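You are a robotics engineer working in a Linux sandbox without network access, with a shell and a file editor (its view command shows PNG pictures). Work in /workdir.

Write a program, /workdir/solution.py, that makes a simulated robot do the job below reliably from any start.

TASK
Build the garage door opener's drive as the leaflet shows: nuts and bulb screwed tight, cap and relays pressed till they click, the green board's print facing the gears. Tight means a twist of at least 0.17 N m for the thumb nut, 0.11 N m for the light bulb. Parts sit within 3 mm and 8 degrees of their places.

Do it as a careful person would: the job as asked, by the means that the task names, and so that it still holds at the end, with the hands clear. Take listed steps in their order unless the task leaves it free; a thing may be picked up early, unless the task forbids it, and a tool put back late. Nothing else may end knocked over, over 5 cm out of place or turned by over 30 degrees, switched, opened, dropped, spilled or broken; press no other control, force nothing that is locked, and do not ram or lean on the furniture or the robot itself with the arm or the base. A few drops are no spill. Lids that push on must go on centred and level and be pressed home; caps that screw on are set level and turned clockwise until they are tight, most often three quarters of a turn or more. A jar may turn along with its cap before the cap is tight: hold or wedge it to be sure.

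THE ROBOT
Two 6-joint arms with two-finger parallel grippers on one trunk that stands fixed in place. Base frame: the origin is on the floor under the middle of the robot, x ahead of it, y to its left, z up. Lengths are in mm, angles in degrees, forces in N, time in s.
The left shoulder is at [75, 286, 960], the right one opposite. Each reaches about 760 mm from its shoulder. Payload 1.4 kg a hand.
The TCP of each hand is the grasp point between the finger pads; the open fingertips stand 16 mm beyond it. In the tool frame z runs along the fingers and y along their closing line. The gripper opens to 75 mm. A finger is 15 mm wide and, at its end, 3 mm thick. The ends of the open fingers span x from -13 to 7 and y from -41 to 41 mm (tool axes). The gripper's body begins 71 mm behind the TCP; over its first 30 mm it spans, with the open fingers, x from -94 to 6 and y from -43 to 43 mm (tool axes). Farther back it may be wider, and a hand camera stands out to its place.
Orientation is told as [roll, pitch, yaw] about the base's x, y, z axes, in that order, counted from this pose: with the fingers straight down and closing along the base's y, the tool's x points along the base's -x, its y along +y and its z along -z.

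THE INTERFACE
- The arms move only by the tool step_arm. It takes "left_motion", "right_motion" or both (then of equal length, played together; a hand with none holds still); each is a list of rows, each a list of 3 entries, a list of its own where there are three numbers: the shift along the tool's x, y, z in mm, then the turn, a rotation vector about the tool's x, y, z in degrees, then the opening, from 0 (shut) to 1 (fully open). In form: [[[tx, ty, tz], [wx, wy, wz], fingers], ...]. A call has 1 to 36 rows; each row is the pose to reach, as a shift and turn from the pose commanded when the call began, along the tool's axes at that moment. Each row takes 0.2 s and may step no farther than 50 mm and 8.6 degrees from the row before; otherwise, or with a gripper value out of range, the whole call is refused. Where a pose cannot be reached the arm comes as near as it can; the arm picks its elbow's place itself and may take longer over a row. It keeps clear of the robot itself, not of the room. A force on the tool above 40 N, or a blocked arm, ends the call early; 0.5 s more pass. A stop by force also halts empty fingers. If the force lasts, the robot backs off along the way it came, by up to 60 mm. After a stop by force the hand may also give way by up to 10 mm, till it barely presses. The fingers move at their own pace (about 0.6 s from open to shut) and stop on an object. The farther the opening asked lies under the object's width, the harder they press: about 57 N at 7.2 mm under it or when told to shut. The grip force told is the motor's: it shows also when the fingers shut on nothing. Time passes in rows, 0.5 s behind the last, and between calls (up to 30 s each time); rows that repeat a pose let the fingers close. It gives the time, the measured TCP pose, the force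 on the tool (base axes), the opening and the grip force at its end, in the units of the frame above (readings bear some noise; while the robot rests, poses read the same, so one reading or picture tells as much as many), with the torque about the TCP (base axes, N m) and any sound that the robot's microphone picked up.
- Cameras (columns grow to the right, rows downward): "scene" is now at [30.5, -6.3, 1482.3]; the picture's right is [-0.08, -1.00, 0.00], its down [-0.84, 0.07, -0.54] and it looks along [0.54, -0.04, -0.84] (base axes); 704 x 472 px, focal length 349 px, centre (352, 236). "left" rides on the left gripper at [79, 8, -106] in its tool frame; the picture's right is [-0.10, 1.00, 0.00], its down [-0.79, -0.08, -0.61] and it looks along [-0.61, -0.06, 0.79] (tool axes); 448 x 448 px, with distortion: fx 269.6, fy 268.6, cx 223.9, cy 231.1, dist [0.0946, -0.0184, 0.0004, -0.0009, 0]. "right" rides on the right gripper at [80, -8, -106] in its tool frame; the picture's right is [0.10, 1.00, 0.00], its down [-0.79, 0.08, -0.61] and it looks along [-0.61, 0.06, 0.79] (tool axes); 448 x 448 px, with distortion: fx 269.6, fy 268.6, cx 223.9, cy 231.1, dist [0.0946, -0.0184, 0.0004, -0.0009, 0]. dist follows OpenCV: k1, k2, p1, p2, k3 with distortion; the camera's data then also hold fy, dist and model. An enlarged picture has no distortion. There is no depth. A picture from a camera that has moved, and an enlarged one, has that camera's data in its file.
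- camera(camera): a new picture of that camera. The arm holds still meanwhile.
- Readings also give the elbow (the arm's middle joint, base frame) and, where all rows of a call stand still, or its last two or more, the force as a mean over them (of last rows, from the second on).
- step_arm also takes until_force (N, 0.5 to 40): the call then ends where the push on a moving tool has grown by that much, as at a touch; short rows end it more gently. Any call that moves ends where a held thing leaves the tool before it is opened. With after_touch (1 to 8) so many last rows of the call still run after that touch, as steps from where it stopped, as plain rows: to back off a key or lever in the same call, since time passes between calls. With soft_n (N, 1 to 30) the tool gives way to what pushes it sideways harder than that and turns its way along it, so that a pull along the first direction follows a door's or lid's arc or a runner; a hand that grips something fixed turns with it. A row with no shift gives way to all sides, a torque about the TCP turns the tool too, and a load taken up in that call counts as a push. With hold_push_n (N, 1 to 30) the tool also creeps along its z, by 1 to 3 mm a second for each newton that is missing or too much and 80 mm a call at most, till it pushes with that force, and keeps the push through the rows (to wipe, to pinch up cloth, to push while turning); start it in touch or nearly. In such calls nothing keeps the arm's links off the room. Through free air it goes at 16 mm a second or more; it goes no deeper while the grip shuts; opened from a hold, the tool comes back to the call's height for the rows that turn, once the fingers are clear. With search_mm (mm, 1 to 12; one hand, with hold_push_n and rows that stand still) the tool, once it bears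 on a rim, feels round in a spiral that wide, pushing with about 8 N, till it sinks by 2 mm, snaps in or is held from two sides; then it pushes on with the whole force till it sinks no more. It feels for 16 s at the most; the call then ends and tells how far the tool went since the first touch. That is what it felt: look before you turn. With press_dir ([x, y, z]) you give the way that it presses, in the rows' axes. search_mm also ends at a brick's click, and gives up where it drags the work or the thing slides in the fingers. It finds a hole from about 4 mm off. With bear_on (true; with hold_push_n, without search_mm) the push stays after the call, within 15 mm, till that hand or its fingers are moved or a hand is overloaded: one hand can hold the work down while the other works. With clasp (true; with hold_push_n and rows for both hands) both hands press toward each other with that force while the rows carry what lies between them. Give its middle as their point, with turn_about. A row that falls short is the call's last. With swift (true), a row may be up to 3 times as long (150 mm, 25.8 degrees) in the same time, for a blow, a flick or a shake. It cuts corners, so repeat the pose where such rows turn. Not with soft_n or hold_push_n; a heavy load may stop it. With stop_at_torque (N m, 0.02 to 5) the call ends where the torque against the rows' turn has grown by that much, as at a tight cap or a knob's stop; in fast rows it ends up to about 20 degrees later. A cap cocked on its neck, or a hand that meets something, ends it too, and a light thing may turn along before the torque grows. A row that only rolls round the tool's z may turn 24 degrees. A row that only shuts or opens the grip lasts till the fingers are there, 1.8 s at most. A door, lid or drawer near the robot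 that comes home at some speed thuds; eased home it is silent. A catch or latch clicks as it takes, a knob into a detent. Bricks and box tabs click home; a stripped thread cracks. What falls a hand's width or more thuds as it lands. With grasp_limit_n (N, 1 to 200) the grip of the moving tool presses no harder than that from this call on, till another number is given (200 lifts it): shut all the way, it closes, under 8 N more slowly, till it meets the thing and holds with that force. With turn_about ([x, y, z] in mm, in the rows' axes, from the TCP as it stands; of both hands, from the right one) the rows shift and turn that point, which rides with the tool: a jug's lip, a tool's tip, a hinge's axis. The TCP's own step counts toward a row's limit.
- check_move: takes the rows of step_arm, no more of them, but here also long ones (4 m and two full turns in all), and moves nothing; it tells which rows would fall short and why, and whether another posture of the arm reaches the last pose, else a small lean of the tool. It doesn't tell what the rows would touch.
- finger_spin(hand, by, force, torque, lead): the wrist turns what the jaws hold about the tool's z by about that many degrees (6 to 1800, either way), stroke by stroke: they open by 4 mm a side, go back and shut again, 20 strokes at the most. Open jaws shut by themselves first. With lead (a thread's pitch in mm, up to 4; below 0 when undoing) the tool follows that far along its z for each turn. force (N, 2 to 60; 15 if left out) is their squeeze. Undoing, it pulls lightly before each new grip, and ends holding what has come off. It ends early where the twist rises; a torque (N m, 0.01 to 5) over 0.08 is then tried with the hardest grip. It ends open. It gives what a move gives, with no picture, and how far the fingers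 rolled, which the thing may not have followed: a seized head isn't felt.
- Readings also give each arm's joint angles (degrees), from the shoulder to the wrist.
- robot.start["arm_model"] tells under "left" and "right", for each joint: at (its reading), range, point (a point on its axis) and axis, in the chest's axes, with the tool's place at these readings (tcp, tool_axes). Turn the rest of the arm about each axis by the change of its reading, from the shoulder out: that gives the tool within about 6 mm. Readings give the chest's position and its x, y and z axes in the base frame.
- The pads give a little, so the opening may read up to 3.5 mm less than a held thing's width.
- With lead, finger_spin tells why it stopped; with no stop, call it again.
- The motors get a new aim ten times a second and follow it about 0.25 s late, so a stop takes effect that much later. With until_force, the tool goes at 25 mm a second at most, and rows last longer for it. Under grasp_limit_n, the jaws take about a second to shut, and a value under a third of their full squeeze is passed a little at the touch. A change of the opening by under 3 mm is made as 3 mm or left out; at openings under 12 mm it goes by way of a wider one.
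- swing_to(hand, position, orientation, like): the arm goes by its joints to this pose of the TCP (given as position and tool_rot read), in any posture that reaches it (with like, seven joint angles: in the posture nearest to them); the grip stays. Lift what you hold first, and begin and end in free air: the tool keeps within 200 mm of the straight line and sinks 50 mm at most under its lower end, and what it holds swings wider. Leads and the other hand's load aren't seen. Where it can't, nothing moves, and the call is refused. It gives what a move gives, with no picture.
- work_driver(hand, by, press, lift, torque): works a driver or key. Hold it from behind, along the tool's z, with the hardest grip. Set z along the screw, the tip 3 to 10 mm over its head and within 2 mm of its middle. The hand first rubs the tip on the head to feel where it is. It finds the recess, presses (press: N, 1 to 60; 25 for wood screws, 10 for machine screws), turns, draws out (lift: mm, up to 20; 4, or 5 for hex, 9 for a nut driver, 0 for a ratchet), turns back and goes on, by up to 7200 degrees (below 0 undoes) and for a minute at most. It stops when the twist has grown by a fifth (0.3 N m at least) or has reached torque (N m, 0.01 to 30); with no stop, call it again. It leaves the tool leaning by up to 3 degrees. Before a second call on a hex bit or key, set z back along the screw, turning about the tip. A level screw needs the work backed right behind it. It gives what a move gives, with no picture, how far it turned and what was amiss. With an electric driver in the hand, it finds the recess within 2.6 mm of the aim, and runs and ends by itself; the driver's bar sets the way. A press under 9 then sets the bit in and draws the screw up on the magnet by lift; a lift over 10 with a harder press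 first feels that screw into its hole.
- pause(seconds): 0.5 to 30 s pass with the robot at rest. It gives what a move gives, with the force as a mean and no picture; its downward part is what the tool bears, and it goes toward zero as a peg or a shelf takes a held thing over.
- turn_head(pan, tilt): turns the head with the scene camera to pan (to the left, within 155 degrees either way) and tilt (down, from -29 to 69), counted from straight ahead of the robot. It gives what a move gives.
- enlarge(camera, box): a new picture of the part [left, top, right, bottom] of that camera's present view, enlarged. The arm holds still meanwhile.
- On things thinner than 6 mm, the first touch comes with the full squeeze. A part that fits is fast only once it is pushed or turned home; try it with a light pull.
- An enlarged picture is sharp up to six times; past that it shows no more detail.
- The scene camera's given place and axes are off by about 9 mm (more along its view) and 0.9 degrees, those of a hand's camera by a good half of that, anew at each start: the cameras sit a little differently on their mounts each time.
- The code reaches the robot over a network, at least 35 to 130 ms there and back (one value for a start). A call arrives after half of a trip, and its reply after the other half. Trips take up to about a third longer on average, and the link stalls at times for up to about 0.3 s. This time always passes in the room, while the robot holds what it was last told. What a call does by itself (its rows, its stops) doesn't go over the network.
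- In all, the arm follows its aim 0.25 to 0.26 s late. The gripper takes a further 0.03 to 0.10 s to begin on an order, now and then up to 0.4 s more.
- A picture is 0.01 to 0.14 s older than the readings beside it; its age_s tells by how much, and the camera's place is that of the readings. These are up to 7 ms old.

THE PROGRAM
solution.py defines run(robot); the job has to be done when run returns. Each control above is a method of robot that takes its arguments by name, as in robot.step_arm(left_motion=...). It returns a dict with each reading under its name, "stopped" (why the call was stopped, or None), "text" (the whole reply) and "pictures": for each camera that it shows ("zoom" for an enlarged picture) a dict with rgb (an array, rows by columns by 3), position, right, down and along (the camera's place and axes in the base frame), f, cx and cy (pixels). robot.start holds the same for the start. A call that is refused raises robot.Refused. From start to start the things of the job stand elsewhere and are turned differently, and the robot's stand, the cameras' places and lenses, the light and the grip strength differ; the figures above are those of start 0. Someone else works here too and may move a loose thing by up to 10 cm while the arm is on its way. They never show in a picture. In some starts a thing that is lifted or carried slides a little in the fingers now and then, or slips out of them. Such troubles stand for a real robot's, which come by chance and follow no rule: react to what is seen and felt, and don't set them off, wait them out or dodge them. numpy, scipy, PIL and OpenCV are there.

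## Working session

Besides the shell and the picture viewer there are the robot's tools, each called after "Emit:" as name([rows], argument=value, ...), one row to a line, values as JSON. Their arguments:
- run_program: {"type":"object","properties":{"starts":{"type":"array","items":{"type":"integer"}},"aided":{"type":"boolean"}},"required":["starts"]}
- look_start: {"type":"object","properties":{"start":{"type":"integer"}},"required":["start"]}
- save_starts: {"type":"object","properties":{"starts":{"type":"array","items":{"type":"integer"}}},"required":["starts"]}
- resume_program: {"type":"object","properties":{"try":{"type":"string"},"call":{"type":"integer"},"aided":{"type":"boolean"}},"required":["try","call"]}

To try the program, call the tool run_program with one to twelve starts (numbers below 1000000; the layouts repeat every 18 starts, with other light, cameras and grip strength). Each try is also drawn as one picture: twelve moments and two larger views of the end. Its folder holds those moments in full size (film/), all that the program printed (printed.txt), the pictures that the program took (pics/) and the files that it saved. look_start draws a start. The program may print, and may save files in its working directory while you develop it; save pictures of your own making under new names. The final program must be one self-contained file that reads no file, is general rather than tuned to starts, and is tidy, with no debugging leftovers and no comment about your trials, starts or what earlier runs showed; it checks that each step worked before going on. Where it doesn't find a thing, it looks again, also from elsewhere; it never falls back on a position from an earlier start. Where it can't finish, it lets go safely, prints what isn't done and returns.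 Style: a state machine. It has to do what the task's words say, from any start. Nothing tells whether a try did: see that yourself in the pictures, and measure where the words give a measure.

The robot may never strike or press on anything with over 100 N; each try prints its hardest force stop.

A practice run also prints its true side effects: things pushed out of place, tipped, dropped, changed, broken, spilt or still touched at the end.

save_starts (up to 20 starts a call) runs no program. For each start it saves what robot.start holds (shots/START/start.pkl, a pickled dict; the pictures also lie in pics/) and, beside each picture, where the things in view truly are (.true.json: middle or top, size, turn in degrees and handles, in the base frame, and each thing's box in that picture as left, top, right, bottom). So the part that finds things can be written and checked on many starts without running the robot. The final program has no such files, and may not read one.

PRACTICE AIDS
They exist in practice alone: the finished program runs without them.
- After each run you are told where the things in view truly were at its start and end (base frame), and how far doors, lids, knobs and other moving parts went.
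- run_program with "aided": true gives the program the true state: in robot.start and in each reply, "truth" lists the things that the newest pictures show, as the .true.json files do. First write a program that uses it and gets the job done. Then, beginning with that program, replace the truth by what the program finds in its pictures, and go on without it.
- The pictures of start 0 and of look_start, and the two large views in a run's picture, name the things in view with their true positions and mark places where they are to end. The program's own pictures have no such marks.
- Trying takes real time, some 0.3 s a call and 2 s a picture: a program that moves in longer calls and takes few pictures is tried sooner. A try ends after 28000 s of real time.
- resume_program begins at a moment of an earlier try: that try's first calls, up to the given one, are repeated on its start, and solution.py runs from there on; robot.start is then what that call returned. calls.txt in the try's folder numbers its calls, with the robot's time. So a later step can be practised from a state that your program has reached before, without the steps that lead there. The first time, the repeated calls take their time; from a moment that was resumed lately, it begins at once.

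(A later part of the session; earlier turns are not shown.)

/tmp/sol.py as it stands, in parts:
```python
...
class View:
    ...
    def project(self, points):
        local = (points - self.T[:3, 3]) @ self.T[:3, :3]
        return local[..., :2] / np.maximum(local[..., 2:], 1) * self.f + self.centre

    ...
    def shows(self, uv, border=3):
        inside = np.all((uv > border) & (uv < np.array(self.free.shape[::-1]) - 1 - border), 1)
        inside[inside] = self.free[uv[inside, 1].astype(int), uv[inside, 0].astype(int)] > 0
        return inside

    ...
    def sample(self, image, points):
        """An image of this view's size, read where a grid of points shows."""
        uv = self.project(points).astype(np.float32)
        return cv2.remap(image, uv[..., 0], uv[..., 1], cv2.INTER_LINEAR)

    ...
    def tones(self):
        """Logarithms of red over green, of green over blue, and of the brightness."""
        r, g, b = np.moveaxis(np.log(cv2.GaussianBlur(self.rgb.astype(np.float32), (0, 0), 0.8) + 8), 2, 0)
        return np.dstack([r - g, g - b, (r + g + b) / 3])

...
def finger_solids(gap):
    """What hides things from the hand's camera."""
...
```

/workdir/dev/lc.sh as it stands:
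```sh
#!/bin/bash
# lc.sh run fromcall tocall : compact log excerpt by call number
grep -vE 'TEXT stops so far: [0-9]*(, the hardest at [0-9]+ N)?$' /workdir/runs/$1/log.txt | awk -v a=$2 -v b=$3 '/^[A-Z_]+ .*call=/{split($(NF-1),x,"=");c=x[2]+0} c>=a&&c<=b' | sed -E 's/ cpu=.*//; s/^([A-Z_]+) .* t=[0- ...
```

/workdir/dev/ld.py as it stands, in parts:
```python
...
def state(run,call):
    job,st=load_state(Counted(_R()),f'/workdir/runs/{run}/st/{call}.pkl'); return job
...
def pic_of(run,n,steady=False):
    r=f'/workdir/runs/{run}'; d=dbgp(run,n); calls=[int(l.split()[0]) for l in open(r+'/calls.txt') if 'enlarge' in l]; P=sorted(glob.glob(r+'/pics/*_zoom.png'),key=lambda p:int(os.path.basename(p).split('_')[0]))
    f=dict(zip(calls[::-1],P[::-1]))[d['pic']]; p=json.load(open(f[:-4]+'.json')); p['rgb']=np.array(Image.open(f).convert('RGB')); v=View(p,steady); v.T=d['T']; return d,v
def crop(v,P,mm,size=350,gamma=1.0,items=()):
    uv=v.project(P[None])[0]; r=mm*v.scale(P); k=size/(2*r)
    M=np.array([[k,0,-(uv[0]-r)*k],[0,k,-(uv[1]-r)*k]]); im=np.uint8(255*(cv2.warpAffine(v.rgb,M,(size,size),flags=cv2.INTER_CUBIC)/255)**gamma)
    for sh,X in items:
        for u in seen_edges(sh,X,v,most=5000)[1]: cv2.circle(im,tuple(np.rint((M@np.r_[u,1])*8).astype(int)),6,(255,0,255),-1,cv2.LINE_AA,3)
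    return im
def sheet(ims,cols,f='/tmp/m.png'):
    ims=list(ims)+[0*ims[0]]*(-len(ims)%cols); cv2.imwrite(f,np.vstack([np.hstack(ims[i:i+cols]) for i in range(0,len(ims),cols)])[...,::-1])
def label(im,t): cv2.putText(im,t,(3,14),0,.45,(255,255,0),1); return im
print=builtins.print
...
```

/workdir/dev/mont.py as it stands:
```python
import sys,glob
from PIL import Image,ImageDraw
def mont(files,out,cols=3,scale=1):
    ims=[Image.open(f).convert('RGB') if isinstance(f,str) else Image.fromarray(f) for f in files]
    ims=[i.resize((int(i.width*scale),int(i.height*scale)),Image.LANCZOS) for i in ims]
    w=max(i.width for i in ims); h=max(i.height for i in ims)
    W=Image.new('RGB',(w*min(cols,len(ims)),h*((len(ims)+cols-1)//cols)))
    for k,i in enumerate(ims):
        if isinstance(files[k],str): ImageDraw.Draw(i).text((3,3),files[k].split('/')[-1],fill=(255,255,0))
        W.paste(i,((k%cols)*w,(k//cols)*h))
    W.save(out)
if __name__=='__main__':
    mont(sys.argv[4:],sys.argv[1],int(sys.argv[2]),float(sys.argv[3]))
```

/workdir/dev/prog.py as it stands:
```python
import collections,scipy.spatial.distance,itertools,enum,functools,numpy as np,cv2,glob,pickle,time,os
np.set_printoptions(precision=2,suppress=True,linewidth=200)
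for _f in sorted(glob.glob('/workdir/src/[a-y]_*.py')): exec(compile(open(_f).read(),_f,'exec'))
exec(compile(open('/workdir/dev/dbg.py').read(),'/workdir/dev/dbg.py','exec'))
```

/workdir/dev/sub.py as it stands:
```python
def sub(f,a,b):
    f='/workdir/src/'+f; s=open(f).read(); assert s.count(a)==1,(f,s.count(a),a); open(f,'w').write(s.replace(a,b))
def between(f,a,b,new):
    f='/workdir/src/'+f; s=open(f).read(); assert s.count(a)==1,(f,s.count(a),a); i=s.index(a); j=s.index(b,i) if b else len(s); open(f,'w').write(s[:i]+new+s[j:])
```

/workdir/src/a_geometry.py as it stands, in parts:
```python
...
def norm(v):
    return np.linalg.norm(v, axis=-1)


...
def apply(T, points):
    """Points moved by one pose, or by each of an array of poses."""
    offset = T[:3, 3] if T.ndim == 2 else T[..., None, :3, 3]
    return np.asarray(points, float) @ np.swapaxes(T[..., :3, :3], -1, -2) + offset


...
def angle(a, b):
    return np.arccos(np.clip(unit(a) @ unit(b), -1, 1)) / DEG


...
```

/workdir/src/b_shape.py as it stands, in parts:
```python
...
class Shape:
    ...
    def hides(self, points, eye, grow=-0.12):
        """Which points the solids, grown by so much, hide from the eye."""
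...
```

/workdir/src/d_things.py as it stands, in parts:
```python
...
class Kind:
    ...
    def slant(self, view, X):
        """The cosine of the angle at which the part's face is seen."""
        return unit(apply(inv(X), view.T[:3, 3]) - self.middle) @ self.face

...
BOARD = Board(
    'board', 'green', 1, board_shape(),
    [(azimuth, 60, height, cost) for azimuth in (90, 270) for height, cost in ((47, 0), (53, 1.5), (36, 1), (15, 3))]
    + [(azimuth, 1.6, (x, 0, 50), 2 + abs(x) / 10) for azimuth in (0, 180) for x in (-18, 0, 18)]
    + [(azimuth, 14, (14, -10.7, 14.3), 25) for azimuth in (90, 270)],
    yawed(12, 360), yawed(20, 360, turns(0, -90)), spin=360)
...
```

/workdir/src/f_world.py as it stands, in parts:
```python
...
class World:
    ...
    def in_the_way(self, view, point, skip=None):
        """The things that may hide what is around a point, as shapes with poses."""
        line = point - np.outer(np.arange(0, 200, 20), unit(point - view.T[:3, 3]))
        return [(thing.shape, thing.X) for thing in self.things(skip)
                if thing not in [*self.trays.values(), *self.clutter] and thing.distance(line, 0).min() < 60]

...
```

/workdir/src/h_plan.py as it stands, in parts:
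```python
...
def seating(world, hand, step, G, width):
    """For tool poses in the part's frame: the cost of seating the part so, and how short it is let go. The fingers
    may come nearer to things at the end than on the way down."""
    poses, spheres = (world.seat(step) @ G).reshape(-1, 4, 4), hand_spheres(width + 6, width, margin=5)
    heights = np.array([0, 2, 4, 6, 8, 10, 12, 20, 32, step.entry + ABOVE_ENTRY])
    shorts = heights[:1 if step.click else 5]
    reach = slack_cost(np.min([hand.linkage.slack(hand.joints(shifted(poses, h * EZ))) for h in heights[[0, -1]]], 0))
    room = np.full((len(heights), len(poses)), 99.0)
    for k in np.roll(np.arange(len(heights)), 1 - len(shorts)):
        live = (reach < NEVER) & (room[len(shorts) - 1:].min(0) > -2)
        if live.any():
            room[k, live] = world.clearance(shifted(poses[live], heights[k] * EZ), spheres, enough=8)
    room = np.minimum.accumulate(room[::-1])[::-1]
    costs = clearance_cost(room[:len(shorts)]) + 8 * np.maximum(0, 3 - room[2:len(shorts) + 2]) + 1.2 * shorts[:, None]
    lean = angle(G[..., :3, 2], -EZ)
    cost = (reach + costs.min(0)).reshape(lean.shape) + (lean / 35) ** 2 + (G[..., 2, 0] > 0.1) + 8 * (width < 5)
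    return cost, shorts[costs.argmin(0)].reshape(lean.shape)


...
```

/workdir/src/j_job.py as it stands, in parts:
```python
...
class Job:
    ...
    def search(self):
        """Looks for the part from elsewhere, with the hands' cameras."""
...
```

```bash
cd /workdir/dev; python - <<'E'
from sub import *
sub('h_plan.py',"""    lean = angle(G[..., :3, 2], -EZ)
    cost = (reach + costs.min(0)).reshape(lean.shape) + (lean / 35) ** 2 + (G[..., 2, 0] > 0.1) + 8 * (width < 5)
    return cost, shorts[costs.argmin(0)].reshape(lean.shape)
""","""    lean, lever = angle(G[..., :3, 2], -EZ), norm((G @ np.r_[GRIP_POINT, 1])[..., :2])
    unsteady = (lean / 35) ** 2 + (G[..., 2, 0] > 0.1) + 8 * (width < 5) + 2.5 * np.maximum(0, lever - 24)
    return (reach + costs.min(0)).reshape(lean.shape) + unsteady, shorts[costs.argmin(0)].reshape(lean.shape)
""")
E
cd ../runs; for r in 023_start64 023_start68; do a=$(grep -m1 "LOCATE board" $r/log.txt | sed -E 's/.*call=([0-9]+).*/\1/'); b=$(grep -m1 "NEXT board" $r/log.txt | sed -E 's/.*call=([0-9]+).*/\1/'); echo "=== $r"; ../dev/lc.sh $r $a $b | sed -E 's/\| (mark|label)[^|]*//g' | cut -c1-420; done
```

```text
=== 023_start64

NEXT@765 
LOCATE@765 | chassis 0.77 685.60 [-0.26 0.14 -0.00 -0.00 -0.00 0.12] 
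STUDY@769 | #149 sight r 0.57 279 [2.2 5.1 0.1] turn 0.70 
APPROACH@772 | #150 sight r 0.63 215 [-3.2 -2.0 1.8] turn 0.80 | pick right 28.68 lean 45 width 60.00 74.00 seat 27.50 tilt 0.32 [610.9 -260.1 790.3] | #151 sight r 0.65 261 [0.26 -0.52 -0.21] turn 1.10 
GRASP@778 | reached [-0.52 -0.20 0.71] | closed 58.70 60.00 [-0.38 -0.40 0.73] 
INSPECT@784 | #152 sight r 0.74 283 [0.31 0.06 0.38] turn 0.40 | seat cost 1001.67 0.00 held [37.0 0.3 45.6] [-0.71 -0.01 -0.71] 
HANDOVER@785 | #153 sight r 0.72 283 [-0.10 0.01 0.04] turn 0.30 | #154 sight l 0.88 175 [-0.1 -1.6 -0.7] turn 0.50 | #155 sight l 0.79 184 [-0.30 0.11 -0.49] turn 0.60 | reached [-1.1 1.3 0.7] | closed 59.00 60.00 [-1.2 1.3 0.3] 
INSPECT@803 | #156 sight l 0.82 179 [0.0 0.9 1.4] turn 1.10 | seat cost 1007.44 0.00 held [-13.4 0.3 7.6] [1.00 -0.01 -0.02] 
HANDOVER@804 | #157 sight l 0.75 177 [-0.14 -0.00 -0.01] turn 0.50 | #158 sight r 0.83 179 [1.9 7.7 -5.4] turn 0.70 | #159 sight r 0.80 193 [-0.9 -1.2 1.2] turn 0.40 | reached [0.9 -1.6 -0.6] | closed 0.60 1.60 [0.41 0.51 -0.38] 
INSPECT@822 | #160 sight r 0.74 159 [0.3 -4.5 3.7] turn 0.30 | seat cost 91.55 8.00 held [29.3 -0.0 50.5] [-0.77 0.01 -0.64] 
HANDOVER@823 | #161 sight r 0.79 159 [0.7 -2.2 1.3] turn 0.90 | #162 sight l 0.80 259 [0.12 -0.80 -0.56] turn 0.90 | #163 sight l 0.81 257 [-1.0 1.3 0.6] turn 0.70 | reached [-0.05 0.04 0.55] | closed 0.70 1.60 [0.6 0.4 1.2] 
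INSPECT@838 | #164 sight l 0.84 192 [-1.0 4.4 -1.1] turn 5.40 | seat cost 1011.50 0.00 held [37.6 -0.4 42.6] [-0.91 -0.01 -0.41] 
HANDOVER@839 | #165 sight l 0.83 181 [3.7 -0.8 -2.9] turn 0.70 
INSPECT@841 | #166 sight l 0.84 183 [1.3 -2.4 -3.2] turn 3.40 | seat cost 1011.07 0.00 held [32.1 -0.6 51.6] [-0.88 -0.00 -0.48] 
HANDOVER@842 | #167 sight l 0.79 174 [1.2 0.4 -0.7] turn 4.00 
INSPECT@844 | #168 sight l 0.85 175 [-2.1 -3.1 -0.6] turn 4.70 | seat cost 1012.01 0.00 held [36.1 -0.6 50.0] [-0.94 -0.01 -0.34] 
HANDOVER@845 | #169 sight l 0.83 166 [1.6 3.4 -0.2] turn 3.60 
INSPECT@847 | #170 sight l 0.85 179 [0.75 0.35 -0.64] turn 2.10 | seat cost 1011.38 0.00 held [30.5 -0.7 52.7] [-0.90 -0.00 -0.43] 
HANDOVER@848 | #171 sight l 0.83 179 [0.10 -0.06 -0.10] turn 0.10 | #172 sight r 0.58 281 [-6.7 2.2 4.7] turn 3.40 | #173 sight r 0.63 285 [1.3 1.5 -0.4] turn 2.10 | reached [-0.3 -1.6 -0.4] | closed 58.90 60.00 [0.1 -1.6 -0.3] 
INSPECT@866 | #174 sight r 0.67 270 [1.4 -0.7 1.6] turn 0.70 | seat cost 1013.71 0.00 held [9.0 0.4 -1.1] [-0.77 -0.01 0.64] 
SET_DOWN@867 | !! board: the part has been put down to be taken anew 
RECOVER@872 
LOCATE@872 | gone board 0.90 | chassis 0.77 685.60 [-0.27 0.13 -0.00 -0.00 -0.00 0.12] | found board [1.2 0.0] [508.1 -281.3 763.1] 
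STUDY@877 | #175 sight r 0.74 296 [0.19 0.88 -0.71] turn 0.50 
APPROACH@880 | #176 sight r 0.75 347 [-2.5 -0.8 -0.0] turn 0.60 | pick right 66.11 lean 90 width 14.00 28.00 seat 1055.00 tilt 90.70 [510.2 -310.9 765.9] | #177 sight r 0.72 324 [-0.30 -0.34 -0.38] turn 0.10 
GRASP@886 | reached [-0.5 2.0 -1.0] | closed 13.80 14.00 [-0.4 1.7 -1.1] 
INSPECT@895 | #178 sight r 0.69 217 [-0.64 0.52 0.00] turn 0.40 | seat cost 1013.78 6.00 held [14.8 13.2 20.9] [-1.00 0.01 -0.00] 
HANDOVER@896 | #179 sight r 0.61 220 [0.14 -0.84 -0.11] turn 0.40 
INSPECT@898 | #180 sight r 0.71 150 [0.20 0.13 -0.17] turn 1.30 | seat cost 1006.46 0.00 held [15.5 13.3 20.9] [-1.00 -0.00 -0.02] 
HANDOVER@899 | #181 sight r 0.71 151 [-0.26 0.89 0.62] turn 0.80 | #182 sight l 0.59 311 [2.5 -0.9 -0.9] turn 0.80 | #183 sight l 0.58 308 [-0.27 0.36 -0.64] turn 0.20 | reached [-0.52 -0.05 0.94] | closed 58.70 60.00 [-0.5 -0.3 1.0] 
INSPECT@915 | #184 sight l 0.52 277 [0.18 -0.04 0.29] turn 0.10 | seat cost 1.01 0.00 held [26.8 0.2 46.2] [-0.58 -0.00 -0.82] 
CARRY@916 | #185 bearings l 0.71 126 [0.14 0.31 0.08] | chassis 0.77 685.60 [-0.29 0.13 -0.00 -0.00 -0.00 0.13] | #186 watch l 0.45 195 [1.7 0.6 -0.3 -0.3 1.5 0.4] | #187 sight l 0.48 250 [0.08 0.03 -0.09] turn 0.20 | #188 sight l 0.48 250 [0.08 0.03 -0.10] turn 0.20 
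INSERT@920 | #189 bearings l 0.67 66 [-0.7 -3.5 -0.7] | chassis 0.75 685.00 [-0.29 0.15 -0.00 -0.00 -0.00 0.13] | #190 watch l 0.53 207 [0.3 -2.0 -0.3 -0.7 1.4 -0.4] | aligned [2.5 -0.2 32.2] [2.0 0.0 0.0] | canted -1 [2.0 0.2 23.9] [-0.0 -8.0 0.2] | lag l [0.1 -0.1 0.7 -1.1 -0.5 0.0] | canted -1 [-0.6 0.4 22.3] [0.4 -8.6 -0.4] | canted -1 [1.1 -0.3 19.2] [0.04 -0.80 -0.43] | lowered 0 [2.0 -0.4 0.3] 
RELEASE@929 
VERIFY@932 | #191 bearings l 0.67 88 [0.7 2.2 -3.4] | #192 sight l 0.75 102 [-0.3 -1.8 1.2] turn 1.30 | #193 bearings l 0.65 292 [-0.9 -1.9 -1.1] | #194 sight l 0.37 251 [-1.9 3.5 0.9] turn 3.90 | #195 bearings r 0.63 267 [2.6 -0.7 -1.6] | #196 sight r 0.41 230 [6.0 4.3 -5.9] turn 1.10 | !! board: the part is not to be seen in its place 
RECOVER@944 
LOCATE@944 | chassis 0.74 685.60 [-0.28 0.14 -0.00 -0.00 -0.00 0.12] | found board [1.0 0.0] [576.3 22.5 757.8] 
STUDY@949 | #197 sight r 0.62 136 [5.7 3.0 -4.3] turn 1.20 | #198 bearings r 0.68 241 [-1.8 -0.3 1.3] 
APPROACH@953 | #199 sight l 0.77 105 [-6.1 -3.9 -1.6] turn 19.40 | #200 bearings l 0.71 130 [0.22 0.71 0.12] | pick left 48.95 lean 60 width 60.00 66.00 seat 1034.44 tilt 19.91 [577.3 21.4 780.2] | #201 sight l 0.83 51 [1.3 2.7 2.5] turn 5.40 
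GRASP@961 | reached [0.25 0.61 -0.07] | closed 58.20 60.00 [-0.6 1.2 -0.1] 
INSPECT@967 | #202 sight l 0.89 187 [1.9 -1.8 2.1] turn 21.10 | seat cost 1001.28 0.00 held [36.7 -2.8 45.6] [-0.63 0.05 -0.77] 
HANDOVER@968 | #203 sight l 0.88 185 [0.28 -0.15 -0.15] turn 0.50 | #204 sight r 0.79 200 [-1.2 -0.5 0.3] turn 1.10 | #205 sight r 0.80 193 [1.1 0.4 -0.4] turn 0.30 | reached [1.1 0.4 1.1] | closed 58.90 60.00 [0.87 0.95 0.93] 
INSPECT@986 | #206 sight r 0.92 161 [-0.19 0.08 -0.12] turn 0.40 | seat cost 1024.55 0.00 held [-3.9 -0.3 -6.7] [0.18 0.00 0.98] 
HANDOVER@987 | #207 sight r 0.83 160 [-0.15 -0.12 -0.22] turn 0.30 | #208 sight l 0.73 291 [-0.7 -2.3 -0.1] turn 0.50 | #209 sight l 0.72 295 [0.39 0.52 0.44] turn 0.50 | reached [1.1 -0.4 -0.2] | closed 58.70 60.00 [-0.9 0.3 1.1] | lag r [0.1 0.2 -0.5 1.0 0.2 0.9] 
INSPECT@1003 | #210 sight l 0.75 277 [0.2 0.4 -1.0] turn 0.90 | seat cost 1.04 0.00 held [26.3 0.2 46.4] [-0.58 -0.00 -0.81] 
CARRY@1004 | #211 bearings l 0.69 114 [-0.18 0.34 0.04] | chassis 0.76 685.60 [-0.29 0.14 -0.00 -0.00 -0.00 0.13] | #212 watch l 0.70 203 [1.3 0.2 -0.1 -0.4 -1.6 1.0] | #213 sight l 0.70 259 [0.21 -0.05 -0.08] turn 0.10 
INSERT@1008 | #214 bearings l 0.68 79 [-0.9 -1.7 -0.7] | chassis 0.76 685.60 [-0.28 0.13 -0.00 -0.00 0.00 0.12] | #215 watch l 0.80 207 [-0.0 -2.4 -0.0 0.2 -1.0 -0.2] | aligned [2.5 -0.2 34.2] [2.0 0.0 0.0] | canted -1 [2.5 0.4 23.2] [-0.1 -8.0 -0.0] | canted -1 [-0.4 0.8 22.2] [0.1 -8.5 -0.1] | canted -1 [1.4 -0.2 18.6] [0.15 -0.75 -0.29] | lowered 0 [1.9 -0.7 -0.7] 
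RELEASE@1018 
VERIFY@1021 | #216 bearings l 0.68 91 [3.0 0.6 -4.3] | #217 sight l 0.81 94 [-1.5 0.9 -2.0] turn 1.10 | verify 0.81 [-0.8 -2.1 -2.0] [1.8 -2.0 1.2] 
NEXT@1024 
LOCATE@1024 | chassis 0.76 667.70 [-0.28 0.13 -0.00 -0.00 -0.00 0.12] 
=== 023_start68

NEXT@812 
LOCATE@812 | chassis 0.77 685.25 [-0.14 0.03 0.00 0.00 -0.00 0.04] 
STUDY@816 | #167 sight r 0.72 276 [1.9 3.7 1.4] turn 0.90 
APPROACH@819 | #168 sight r 0.71 253 [-3.4 0.2 2.6] turn 2.00 | pick right 64.45 lean 30 width 60.00 74.00 seat 1030.73 tilt 1.54 [627.8 -184.9 785.1] | lag r [0.2 0.8 -1.1 0.7 0.3 -0.1] | #169 sight r 0.60 272 [0.55 0.03 0.87] turn 0.40 
GRASP@825 | reached [-0.45 -0.32 0.33] | closed 58.90 60.00 [0.2 0.4 1.3] 
INSPECT@831 | #170 sight r 0.71 283 [-0.02 -0.08 -0.55] turn 0.80 | seat cost 1000.79 0.00 held [23.7 -0.2 48.5] [-0.52 0.01 -0.86] 
HANDOVER@832 | #171 sight r 0.68 283 [0.03 -0.05 -0.01] turn 0.10 | #172 sight l 0.77 184 [-1.2 -0.9 -0.3] turn 0.80 | #173 sight l 0.77 172 [-0.02 0.62 0.01] turn 0.50 | reached [0.48 0.03 0.17] | closed 58.90 60.00 [0.80 -0.21 0.65] 
INSPECT@849 | #174 sight l 0.78 170 [0.2 -1.5 0.1] turn 0.60 | seat cost 1008.09 0.00 held [12.7 -0.1 7.2] [-0.99 -0.00 0.17] 
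HANDOVER@850 | #175 sight l 0.90 169 [-0.29 0.63 -0.15] turn 1.50 | #176 sight r 0.66 275 [0.2 3.1 -6.1] turn 1.00 | lag r [-0.1 0.2 0.7 -1.3 -0.3 -0.4] | #177 sight r 0.68 263 [0.24 -0.49 0.39] turn 0.30 | reached [-0.88 0.61 -0.07] | closed 58.90 60.00 [-0.90 0.53 -0.06] 
INSPECT@868 | #178 sight r 0.82 297 [-2.2 1.8 0.6] turn 5.30 | seat cost 1017.27 0.00 held [31.3 -0.2 -27.7] [-0.57 0.01 0.82] 
HANDOVER@869 | #179 sight r 0.77 306 [-2.8 -2.8 1.7] turn 0.60 
INSPECT@871 | #180 sight r 0.75 306 [0.03 0.23 0.23] turn 1.00 | seat cost 1017.28 0.00 held [33.6 0.4 -31.1] [-0.57 0.02 0.82] 
HANDOVER@872 | #181 sight r 0.74 297 [-2.8 2.2 3.4] turn 2.00 
INSPECT@874 | #182 sight r 0.74 299 [0.09 0.41 0.28] turn 0.30 | seat cost 1017.28 0.00 held [32.5 4.0 -29.3] [-0.56 0.06 0.82] 
HANDOVER@875 | #183 sight r 0.55 225 [4.6 -0.8 0.0] turn 4.50 
INSPECT@877 | #184 sight r 0.75 239 [-1.0 -0.8 -2.3] turn 5.30 | seat cost 1017.50 0.00 held [32.7 -0.5 -29.7] [-0.55 0.06 0.83] 
HANDOVER@878 | #185 sight r 0.77 238 [-0.03 0.58 0.25] turn 0.00 | #186 sight l 0.42 186 [-14.5 -13.5 6.9] turn 5.90 | #187 sight l 0.47 223 [4.7 4.3 4.0] turn 3.60 | reached [1.3 0.3 0.5] | closed 0.90 1.60 [0.9 5.2 1.1] 
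INSPECT@896 | #188 sight l 0.80 132 [4.5 2.3 3.7] turn 5.60 | seat cost 1008.02 0.00 held [-3.8 -0.0 54.4] [-0.10 -0.00 -1.00] 
HANDOVER@897 | lag l [0.2 -0.1 -0.4 1.1 -0.0 -0.4] | #189 sight l 0.82 127 [0.12 -0.30 0.08] turn 0.10 | #190 sight r 0.65 267 [1.4 4.9 -3.4] turn 1.10 | #191 sight r 0.69 253 [0.10 -0.12 -0.22] turn 0.30 | reached [0.99 -0.22 -0.28] | closed 58.90 60.00 [1.7 -0.4 0.4] 
INSPECT@912 | #192 sight r 0.80 237 [-1.2 -2.4 -2.7] turn 5.10 | seat cost 1016.84 0.00 held [9.4 -0.3 -4.9] [-0.59 0.06 0.81] 
SET_DOWN@913 | !! board: the part has been put down to be taken anew 
RECOVER@918 
LOCATE@918 | gone board 0.89 | chassis 0.76 684.55 [-0.14 0.04 0.00 0.00 -0.00 0.04] | found board [1.2 0.0] [483.4 -244.5 756.4] 
STUDY@923 | #193 sight r 0.79 342 [1.4 1.0 1.1] turn 0.70 
APPROACH@926 | #194 sight r 0.72 347 [-1.5 -1.4 1.5] turn 0.40 | pick right 64.35 lean 90 width 14.00 28.00 seat 1055.00 tilt 89.74 [500.0 -270.1 761.2] | #195 sight r 0.72 323 [0.5 2.2 -0.1] turn 0.50 
GRASP@932 | reached [-0.1 -0.2 -1.5] | closed 13.60 14.00 [0.0 0.9 -1.2] 
INSPECT@941 | #196 sight r 0.65 219 [-0.34 -0.90 0.33] turn 0.60 | seat cost 1013.89 6.00 held [13.1 13.2 20.3] [-1.00 0.00 0.01] 
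HANDOVER@942 | #197 sight r 0.57 221 [-0.89 -0.63 -0.02] turn 0.20 
INSPECT@944 | #198 sight r 0.72 154 [0.15 0.02 -0.23] turn 1.10 | seat cost 1006.56 0.00 held [14.1 13.2 20.4] [-1.00 -0.00 -0.01] 
HANDOVER@945 | #199 sight r 0.76 154 [0.01 0.16 0.05] turn 0.00 | #200 sight l 0.57 313 [-1.0 1.1 1.5] turn 0.80 | #201 sight l 0.57 310 [-0.39 -0.12 -0.04] turn 0.20 | reached [1.4 -0.7 0.7] | closed 58.90 60.00 [1.4 -0.6 0.5] 
INSPECT@963 | #202 sight l 0.51 294 [0.12 0.05 0.44] turn 0.70 | seat cost 1.18 0.00 held [24.5 0.0 46.8] [-0.58 0.01 -0.82] 
CARRY@964 | #203 bearings l 0.71 152 [0.3 1.1 -0.0] | chassis 0.74 690.50 [-0.15 0.03 0.00 0.00 -0.00 0.05] | #204 watch l 0.52 208 [1.5 0.6 -0.3 -0.2 0.5 1.2] | #205 sight l 0.51 235 [0.11 0.00 -0.14] turn 0.00 
INSPECT@968 | #206 sight l 0.83 129 [-0.40 -0.10 0.18] turn 0.40 | seat cost 1000.99 0.00 held [24.6 0.1 46.7] [-0.57 0.00 -0.82] 
HANDOVER@969 | #207 sight l 0.80 181 [0.04 -0.13 0.14] turn 0.60 | #208 sight r 0.60 293 [0.0 2.0 -3.0] turn 1.00 | #209 sight r 0.59 278 [-0.24 0.07 -0.39] turn 0.30 | reached [0.68 0.79 0.37] | closed 58.90 60.00 [1.1 0.7 0.3] 
INSPECT@986 | #210 sight r 0.62 272 [0.20 -0.24 -0.04] turn 0.50 | seat cost 1015.88 6.00 held [13.4 0.1 5.9] [-0.98 -0.01 0.17] 
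HANDOVER@987 | #211 sight r 0.64 273 [0.05 -0.42 0.09] turn 0.10 | #212 sight l 0.77 255 [-1.4 1.7 4.8] turn 0.80 | #213 sight l 0.72 267 [0.39 -0.01 -0.09] turn 0.10 | reached [-0.1 -2.4 -1.0] | closed 0.60 1.60 [0.06 -0.82 -0.85] 
INSPECT@1006 | #214 sight l 0.85 108 [1.5 3.5 2.4] turn 3.20 | seat cost 1010.77 0.00 held [-34.7 0.7 40.0] [0.73 0.01 -0.69] 
HANDOVER@1007 | #215 sight l 0.84 105 [-0.37 0.34 0.59] turn 0.40 | #216 sight r 0.83 134 [4.0 -4.6 -6.3] turn 3.40 | #217 sight r 0.80 132 [0.59 -0.19 0.11] turn 0.20 | reached [0.02 -0.60 -0.22] | closed 58.90 60.00 [-0.44 0.13 0.50] 
INSPECT@1022 | #218 sight r 0.82 181 [0.79 -0.61 -0.36] turn 1.40 | seat cost 1006.09 0.00 held [-15.8 -0.3 11.7] [0.98 0.00 -0.19] 
HANDOVER@1023 | #219 sight r 0.76 181 [0.04 0.02 -0.09] turn 0.10 | #220 sight l 0.82 179 [-0.8 -4.6 -1.3] turn 0.60 | #221 sight l 0.85 140 [-1.1 -0.5 -0.2] turn 0.40 | reached [-0.10 0.65 0.37] | closed 0.60 1.60 [0.00 0.37 0.08] 
INSPECT@1041 | #222 sight l 0.75 179 [1.2 4.8 4.0] turn 0.50 | seat cost 16.22 0.00 held [46.2 0.2 28.8] [-0.86 -0.00 -0.51] 
CARRY@1042 | #223 bearings l 0.73 357 [1.5 0.3 -0.9] | chassis 0.74 698.00 [-0.15 0.03 0.00 0.00 -0.00 0.05] | #224 watch l 0.84 247 [0.61 0.57 -0.00 0.37 -0.80 0.23] | #225 sight l 0.79 179 [0.02 -0.91 -0.38] turn 0.10 
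INSERT@1046 | #226 bearings l 0.71 330 [-0.0 1.0 -0.3] | chassis 0.73 683.80 [-0.16 0.03 0.00 -0.00 -0.00 0.06] | #227 watch l 0.81 247 [1.0 2.2 -0.2 0.2 -0.4 -0.0] | aligned [1.1 -1.0 35.1] [2.0 0.0 0.0] | canted -1 [2.4 -0.0 21.1] [0.2 -8.1 -0.1] | canted -1 [-2.8 1.1 21.0] [0.7 -8.0 -0.3] | lag l [0.1 -0.2 1.3 -1.4 -0.5 -0.3] | canted -1 [-0.7 -0.5 16.4] [0.44 -0.55 -0.42] | lowered 0 [0.41 -0.57 0.26] 
RELEASE@1057 
VERIFY@1061 | #228 bearings l 0.68 342 [0.2 -1.9 -1.3] | #229 sight l 0.79 153 [-0.6 -2.8 -1.2] turn 1.30 | verify 0.79 [0.30 -0.02 -0.18] [0.5 -0.2 1.3] 
NEXT@1064 
LOCATE@1064 | chassis 0.75 670.75 [-0.14 0.04 0.00 0.00 -0.00 0.05] 
```

```bash
cd /workdir/runs; grep -n "class Board" -A22 ../src/d_things.py;  ../dev/lc.sh 023_start64 872 932 | cut -c1-330 | grep -v '^GRASP\|^RECO'; ../dev/lc.sh 023_start68 923 968 | cut -c1-330| grep -v '^GRASP\|^RECO'; D=023_start64/dbg; python ../dev/mont.py /tmp/m.png 4 0.75 $D/177.jpg $D/178.jpg $D/179.jpg $D/180.jpg $D/182.jpg $D/184.jpg $D/187.jpg $D/192.jpg
```

```text
143:class Board(Marked):
144-    """The printed side carries pieces that are not green."""
145-    face = -EY
146-    PIECES = np.array([[(x, -7.6, z) for x in (11, 14, 17) for z in (12, 15, 18)]])
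147-    PLAIN = np.array([[(x, -0.8, z) for x in (-12, -4, 4) for z in (35.5, 37.5, 39.5)]])
148-
149-    @property
150-    def flip(self):
151-        return self.spin(180)
152-
153-    def mark(self, view, X):
154-        redness = view.tones()[..., 0].copy()
155-        pieces, plain = (np.median(view.sample(redness, apply(X, grid))) for grid in (self.PIECES, self.PLAIN))
156-        return (pieces - plain - 0.15) / 0.1
157-
158-
159-class Relay(Marked):
160-    """The top carries a label with a fine rim."""
161-    LABEL = np.array([6.5, 9.0])
162-
163-    def mark(self, view, X):
164-        top, axes = apply(X, 2 * self.middle), X[:3, :2].T
165-        near, grain, far = np.array([

LOCATE@872 | gone board 0.90 | chassis 0.77 685.60 [-0.27 0.13 -0.00 -0.00 -0.00 0.12] | found board [1.2 0.0] [508.1 -281.3 763.1] 
STUDY@877 | #175 sight r 0.74 296 [0.19 0.88 -0.71] turn 0.50 | mark 0.65 1.00 
APPROACH@880 | #176 sight r 0.75 347 [-2.5 -0.8 -0.0] turn 0.60 | pick right 66.11 lean 90 width 14.00 28.00 seat 1055.00 tilt 90.70 [510.2 -310.9 765.9] | #177 sight r 0.72 324 [-0.30 -0.34 -0.38] turn 0.10 
INSPECT@895 | #178 sight r 0.69 217 [-0.64 0.52 0.00] turn 0.40 | mark 0.81 -0.80 | seat cost 1013.78 6.00 held [14.8 13.2 20.9] [-1.00 0.01 -0.00] 
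HANDOVER@896 | #179 sight r 0.61 220 [0.14 -0.84 -0.11] turn 0.40 | mark 0.80 -0.80 
INSPECT@898 | #180 sight r 0.71 150 [0.20 0.13 -0.17] turn 1.30 | mark -0.81 -0.80 | seat cost 1006.46 0.00 held [15.5 13.3 20.9] [-1.00 -0.00 -0.02] 
HANDOVER@899 | #181 sight r 0.71 151 [-0.26 0.89 0.62] turn 0.80 | mark -0.81 -0.80 | #182 sight l 0.59 311 [2.5 -0.9 -0.9] turn 0.80 | #183 sight l 0.58 308 [-0.27 0.36 -0.64] turn 0.20 | reached [-0.52 -0.05 0.94] | closed 58.70 60.00 [-0.5 -0.3 1.0] 
INSPECT@915 | #184 sight l 0.52 277 [0.18 -0.04 0.29] turn 0.10 | mark 0.90 -0.80 | seat cost 1.01 0.00 held [26.8 0.2 46.2] [-0.58 -0.00 -0.82] 
CARRY@916 | #185 bearings l 0.71 126 [0.14 0.31 0.08] | chassis 0.77 685.60 [-0.29 0.13 -0.00 -0.00 -0.00 0.13] | #186 watch l 0.45 195 [1.7 0.6 -0.3 -0.3 1.5 0.4] | #187 sight l 0.48 250 [0.08 0.03 -0.09] turn 0.20 | #188 sight l 0.48 250 [0.08 0.03 -0.10] turn 0.20 | mark 0.90 -0.80 
INSERT@920 | #189 bearings l 0.67 66 [-0.7 -3.5 -0.7] | chassis 0.75 685.00 [-0.29 0.15 -0.00 -0.00 -0.00 0.13] | #190 watch l 0.53 207 [0.3 -2.0 -0.3 -0.7 1.4 -0.4] | aligned [2.5 -0.2 32.2] [2.0 0.0 0.0] | canted -1 [2.0 0.2 23.9] [-0.0 -8.0 0.2] | lag l [0.1 -0.1 0.7 -1.1 -0.5 0.0] | canted -1 [-0.6 0.4 22.3] [0.4 -8.6 -0.4] 
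RELEASE@929 
VERIFY@932 | #191 bearings l 0.67 88 [0.7 2.2 -3.4] | #192 sight l 0.75 102 [-0.3 -1.8 1.2] turn 1.30 | #193 bearings l 0.65 292 [-0.9 -1.9 -1.1] | #194 sight l 0.37 251 [-1.9 3.5 0.9] turn 3.90 | #195 bearings r 0.63 267 [2.6 -0.7 -1.6] | #196 sight r 0.41 230 [6.0 4.3 -5.9] turn 1.10 | !! board: the part is not to be seen in i

STUDY@923 | #193 sight r 0.79 342 [1.4 1.0 1.1] turn 0.70 | mark 0.74 1.00 
APPROACH@926 | #194 sight r 0.72 347 [-1.5 -1.4 1.5] turn 0.40 | pick right 64.35 lean 90 width 14.00 28.00 seat 1055.00 tilt 89.74 [500.0 -270.1 761.2] | #195 sight r 0.72 323 [0.5 2.2 -0.1] turn 0.50 
INSPECT@941 | #196 sight r 0.65 219 [-0.34 -0.90 0.33] turn 0.60 | mark 0.77 -0.80 | seat cost 1013.89 6.00 held [13.1 13.2 20.3] [-1.00 0.00 0.01] 
HANDOVER@942 | #197 sight r 0.57 221 [-0.89 -0.63 -0.02] turn 0.20 | mark 0.76 -0.80 
INSPECT@944 | #198 sight r 0.72 154 [0.15 0.02 -0.23] turn 1.10 | mark -0.78 -0.80 | seat cost 1006.56 0.00 held [14.1 13.2 20.4] [-1.00 -0.00 -0.01] 
HANDOVER@945 | #199 sight r 0.76 154 [0.01 0.16 0.05] turn 0.00 | mark -0.78 -0.15 | #200 sight l 0.57 313 [-1.0 1.1 1.5] turn 0.80 | #201 sight l 0.57 310 [-0.39 -0.12 -0.04] turn 0.20 | reached [1.4 -0.7 0.7] | closed 58.90 60.00 [1.4 -0.6 0.5] 
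INSPECT@963 | #202 sight l 0.51 294 [0.12 0.05 0.44] turn 0.70 | mark 0.89 -0.80 | seat cost 1.18 0.00 held [24.5 0.0 46.8] [-0.58 0.01 -0.82] 
CARRY@964 | #203 bearings l 0.71 152 [0.3 1.1 -0.0] | chassis 0.74 690.50 [-0.15 0.03 0.00 0.00 -0.00 0.05] | #204 watch l 0.52 208 [1.5 0.6 -0.3 -0.2 0.5 1.2] | #205 sight l 0.51 235 [0.11 0.00 -0.14] turn 0.00 | mark 0.89 -0.80 
INSPECT@968 | #206 sight l 0.83 129 [-0.40 -0.10 0.18] turn 0.40 | mark -0.89 -0.80 | seat cost 1000.99 0.00 held [24.6 0.1 46.7] [-0.57 0.00 -0.82] 
```

View /tmp/m.png

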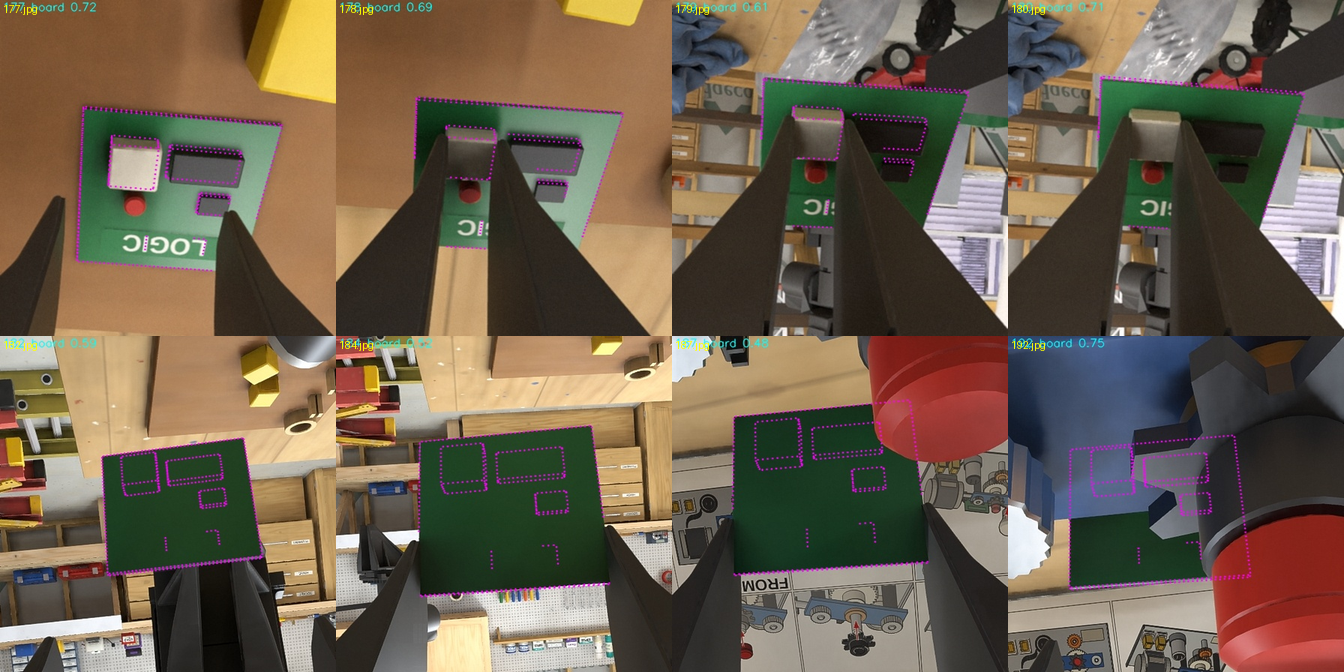

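```bash
cd /workdir/dev; export OMP_NUM_THREADS=1; sed -n 132,142p ../src/d_things.py; cat > /tmp/a.py <<'E'
from ld import *
import re
PI=np.array([[(x, -7.6, z) for x in (11, 14, 17) for z in (12, 15, 18)]])
P2=np.array([[(x, -3.5, z) for x in (-15,-9,-3) for z in (12, 14, 16)]])
PL=np.array([[(x, -0.8, z) for x in range(-25,26,5) for z in (3.5,36,39)]+[(x,-.8,z) for x in (-25,25) for z in range(8,34,5)]])
rows=[];ims=[]
for f in sorted(glob.glob('/workdir/runs/02[23]_*/log.txt')):
    r=f.split('/')[3]; L=open(f).read().split('\n'); on=False
    for i,l in enumerate(L):
        if re.match('[A-Z_]+ ',l): on=l.split()[1]=='board'; st=l.split()[0]
        m=re.search(r'#(\d+) sight . ([\d.]+) (\d+)',l)
        if on and m and 'mark' in L[i+1]:
            d,v=pic_of(r,int(m[1])); X=d['X']
            if BOARD.slant(v,X)<0: X=X@BOARD.flip
            red=v.tones()[...,0].copy()
            s=lambda g:v.sample(red,apply(X,g))
            old=np.median(s(PI))-np.median(s(BOARD.PLAIN)); pl=np.percentile(s(PL),25)
            rows.append((r,int(m[1]),st,float(m[2]),BOARD.slant(v,X),old,np.median(s(PI))-pl,np.median(s(P2))-pl))
            ims.append(label(crop(v,apply(X,BOARD.middle),50,150),f'{old:.2f} {rows[-1][-2]:.2f} {rows[-1][-1]:.2f}'))
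A=np.array([r[4:] for r in rows]); print(len(A))
odd=[k for k,a in enumerate(A) if a[0]>.2 and not(all(a[1:]>.25) or all(a[1:]<.1))]
print(len(odd)); sheet([ims[k] for k in odd[:60]],10)
E
PYTHONPATH=$PYTHONPATH:. python /tmp/a.py
```

```text
    """A part whose outline is much the same either way round; only a mark on its face tells."""

    def telling(self, view, X):
        weight, facing = super().telling(view, X), self.slant(view, X) > 0
        if weight == 0:
            return 0.0
        shown = np.clip(self.mark(view, X if facing else X @ self.flip), -0.8, 1)
        debug('mark', self.slant(view, X), shown)
        return weight * (shown if facing else -shown)


150
32
```

View /tmp/m.png

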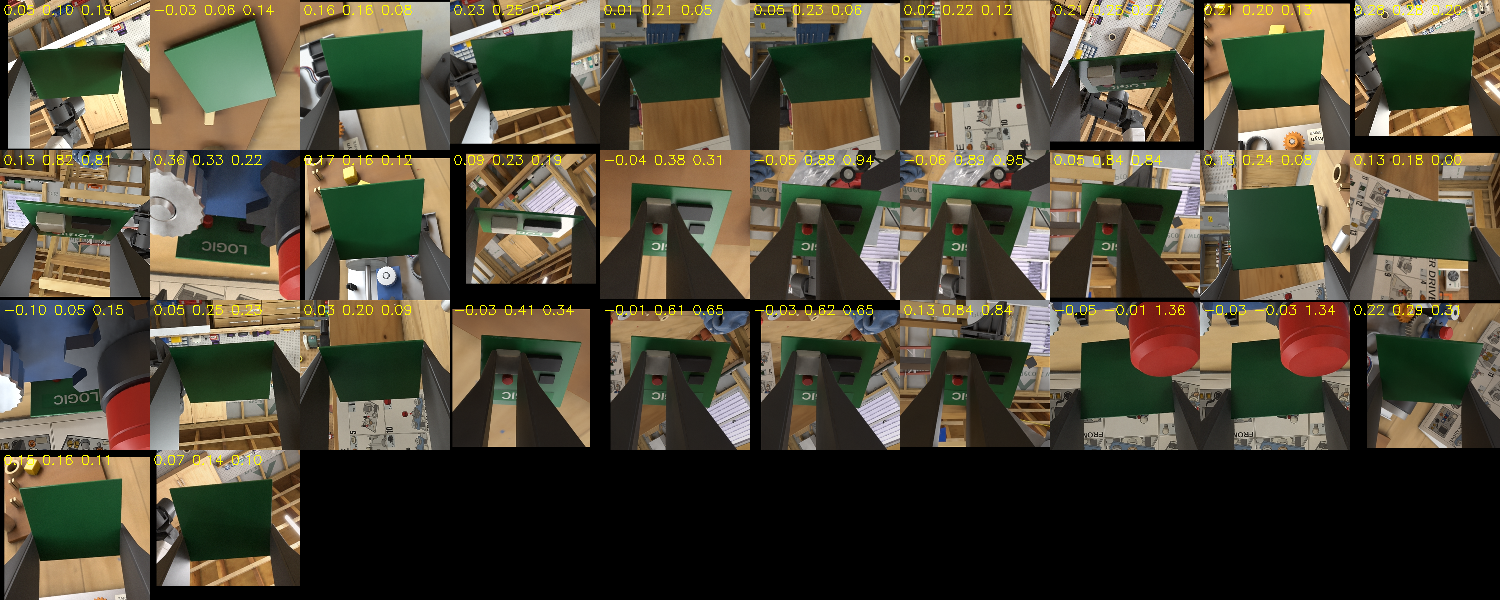

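```bash
cd /workdir/dev; export OMP_NUM_THREADS=1; grep -n "def hides" -A22 ../src/b_shape.py; cat > /tmp/a.py <<'E'
from ld import *
import re
PIECES=[(14,-7.6,14.3,7,7),(-8,-3.5,14,11,5),(-14,-2.5,28,5,3.5),(12.8,-4.4,28.6,3.6,3.6),(0,-.8,46,15,3.5)]
GRID=np.array([(x,0,z) for x in np.linspace(-1,1,15) for z in np.linspace(-1,1,15)])
def contrasts(v,X,others):
    red=v.tones()[...,0].copy(); out=[]
    for x,y,z,w,h in PIECES:
        top=apply(X,(x,y,z)+GRID*(.6*w,0,.6*h)); around=apply(X,(x,-.8,z)+GRID*(w+3,0,h+3))
        if not v.shows(v.project(top)).all() or any(s.hides(apply(inv(T),top),apply(inv(T),v.T[:3,3]),-1.5).any() for s,T in others): out.append(np.nan); continue
        out.append(np.percentile(v.sample(red,top[None]),80)-np.percentile(v.sample(red,around[None]),25))
    return np.array(out)
rows=[];ims=[]
for f in sorted(glob.glob('/workdir/runs/02[123]_*/log.txt')):
    r=f.split('/')[3]; L=open(f).read().split('\n'); on=False; job=None
    for i,l in enumerate(L):
        if re.match('[A-Z_]+ ',l):
            on=l.split()[1]=='board'; st=l.split()[0]
            if on and job is None: job=state(r,int(l.split('call=')[1].split()[0]))
        m=re.search(r'#(\d+) sight . ([\d.]+) (\d+)',l)
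        if on and m and ('mark' in L[i+1] or st=='VERIFY'):
            d,v=pic_of(r,int(m[1])); X=d['X']
            if BOARD.slant(v,X)<0: X=X@BOARD.flip
            w=job.world; b=[t for t in w.loose if t.kind is BOARD]
            others=w.in_the_way(v,apply(X,BOARD.middle),b[0] if b else None)+[(finger_solids(d['gap']),d['tool'])]
            c=contrasts(v,X,others)
            rows.append((r,int(m[1]),st,BOARD.slant(v,X),c))
            ims.append(label(crop(v,apply(X,BOARD.middle),50,150),' '.join('-' if np.isnan(a) else f'{100*a:.0f}' for a in c)))
med=np.array([np.nanmedian(r[4]) if np.isfinite(r[4]).any() else np.nan for r in rows]); sl=np.array([r[3] for r in rows])
print(len(med),np.isnan(med).sum(),np.histogram(med[(sl>.2)&np.isfinite(med)],np.arange(0,.6,.04))[0])
odd=[k for k in np.argsort(med) if sl[k]>.2 and (.09<med[k]<.36 or np.isnan(med[k]))]
print(len(odd)); sheet([ims[k] for k in odd[:70]],10)
E
PYTHONPATH=$PYTHONPATH:. python /tmp/a.py
```

```text
115:    def hides(self, points, eye, grow=-0.12):
116-        """Which points the solids, grown by so much, hide from the eye."""
117-        ray = (points - eye).astype(np.float32)
118-        end = (1 - 0.3 / np.linalg.norm(ray, axis=1))[:, None]
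119-        hidden = np.zeros(len(points), bool)
120-        with np.errstate(divide='ignore', invalid='ignore'):
121-            if len(self.boxes):
122-                near, far = 0, end
123-                for k in range(3):
124-                    a = (self.boxes[:, k] - grow - eye[k]).astype(np.float32) / ray[:, k, None]
125-                    b = (self.boxes[:, k + 3] + grow - eye[k]).astype(np.float32) / ray[:, k, None]
126-                    near, far = np.maximum(near, np.minimum(a, b)), np.minimum(far, np.maximum(a, b))
127-                hidden |= (near < far).any(1)
128-            if len(self.tubes):
129-                axis, (length, outer, inner) = self.tubes[:, 3:6], self.tubes[:, 6:9].T
130-                start = eye - self.tubes[:, :3]
131-                height, climb = np.sum(start * axis, 1), ray @ axis.T
132-                start = start - height[:, None] * axis
133-                a, b = (-grow - height) / climb, (length + grow - height) / climb
134-                square = np.sum(ray ** 2, 1)[:, None] - climb ** 2
135-                middle = -(ray @ start.T) / square
136-                miss = np.sum(start ** 2, 1) - middle ** 2 * square
137-                half = np.sqrt(((outer + grow) ** 2 - miss) / square)Traceback (most recent call last):
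  File "/tmp/a.py", line 18, in <module>
    if on and job is None: job=state(r,int(l.split('call=')[1].split()[0]))
                               ~~~~~^^^^^^^^^^^^^^^^^^^^^^^^^^^^^^^^^^^^^^^
  File "/workdir/dev/ld.py", line 8, in state
    job,st=load_state(Counted(_R()),f'/workdir/runs/{run}/st/{call}.pkl'); return job
           ~~~~~~~~~~^^^^^^^^^^^^^^^^^^^^^^^^^^^^^^^^^^^^^^^^^^^^^^^^^^^^
  File "/workdir/dev/dbg.py", line 63, in load_state
    d,state=U(open(path,'rb')).load(); job=Job.__new__(Job); job.__dict__.update(d); robot.n=int(os.path.basename(path)[:-4])
              ~~~~^^^^^^^^^^^
FileNotFoundError: [Errno 2] No such file or directory: '/workdir/runs/022_start47/st/856.pkl'
```

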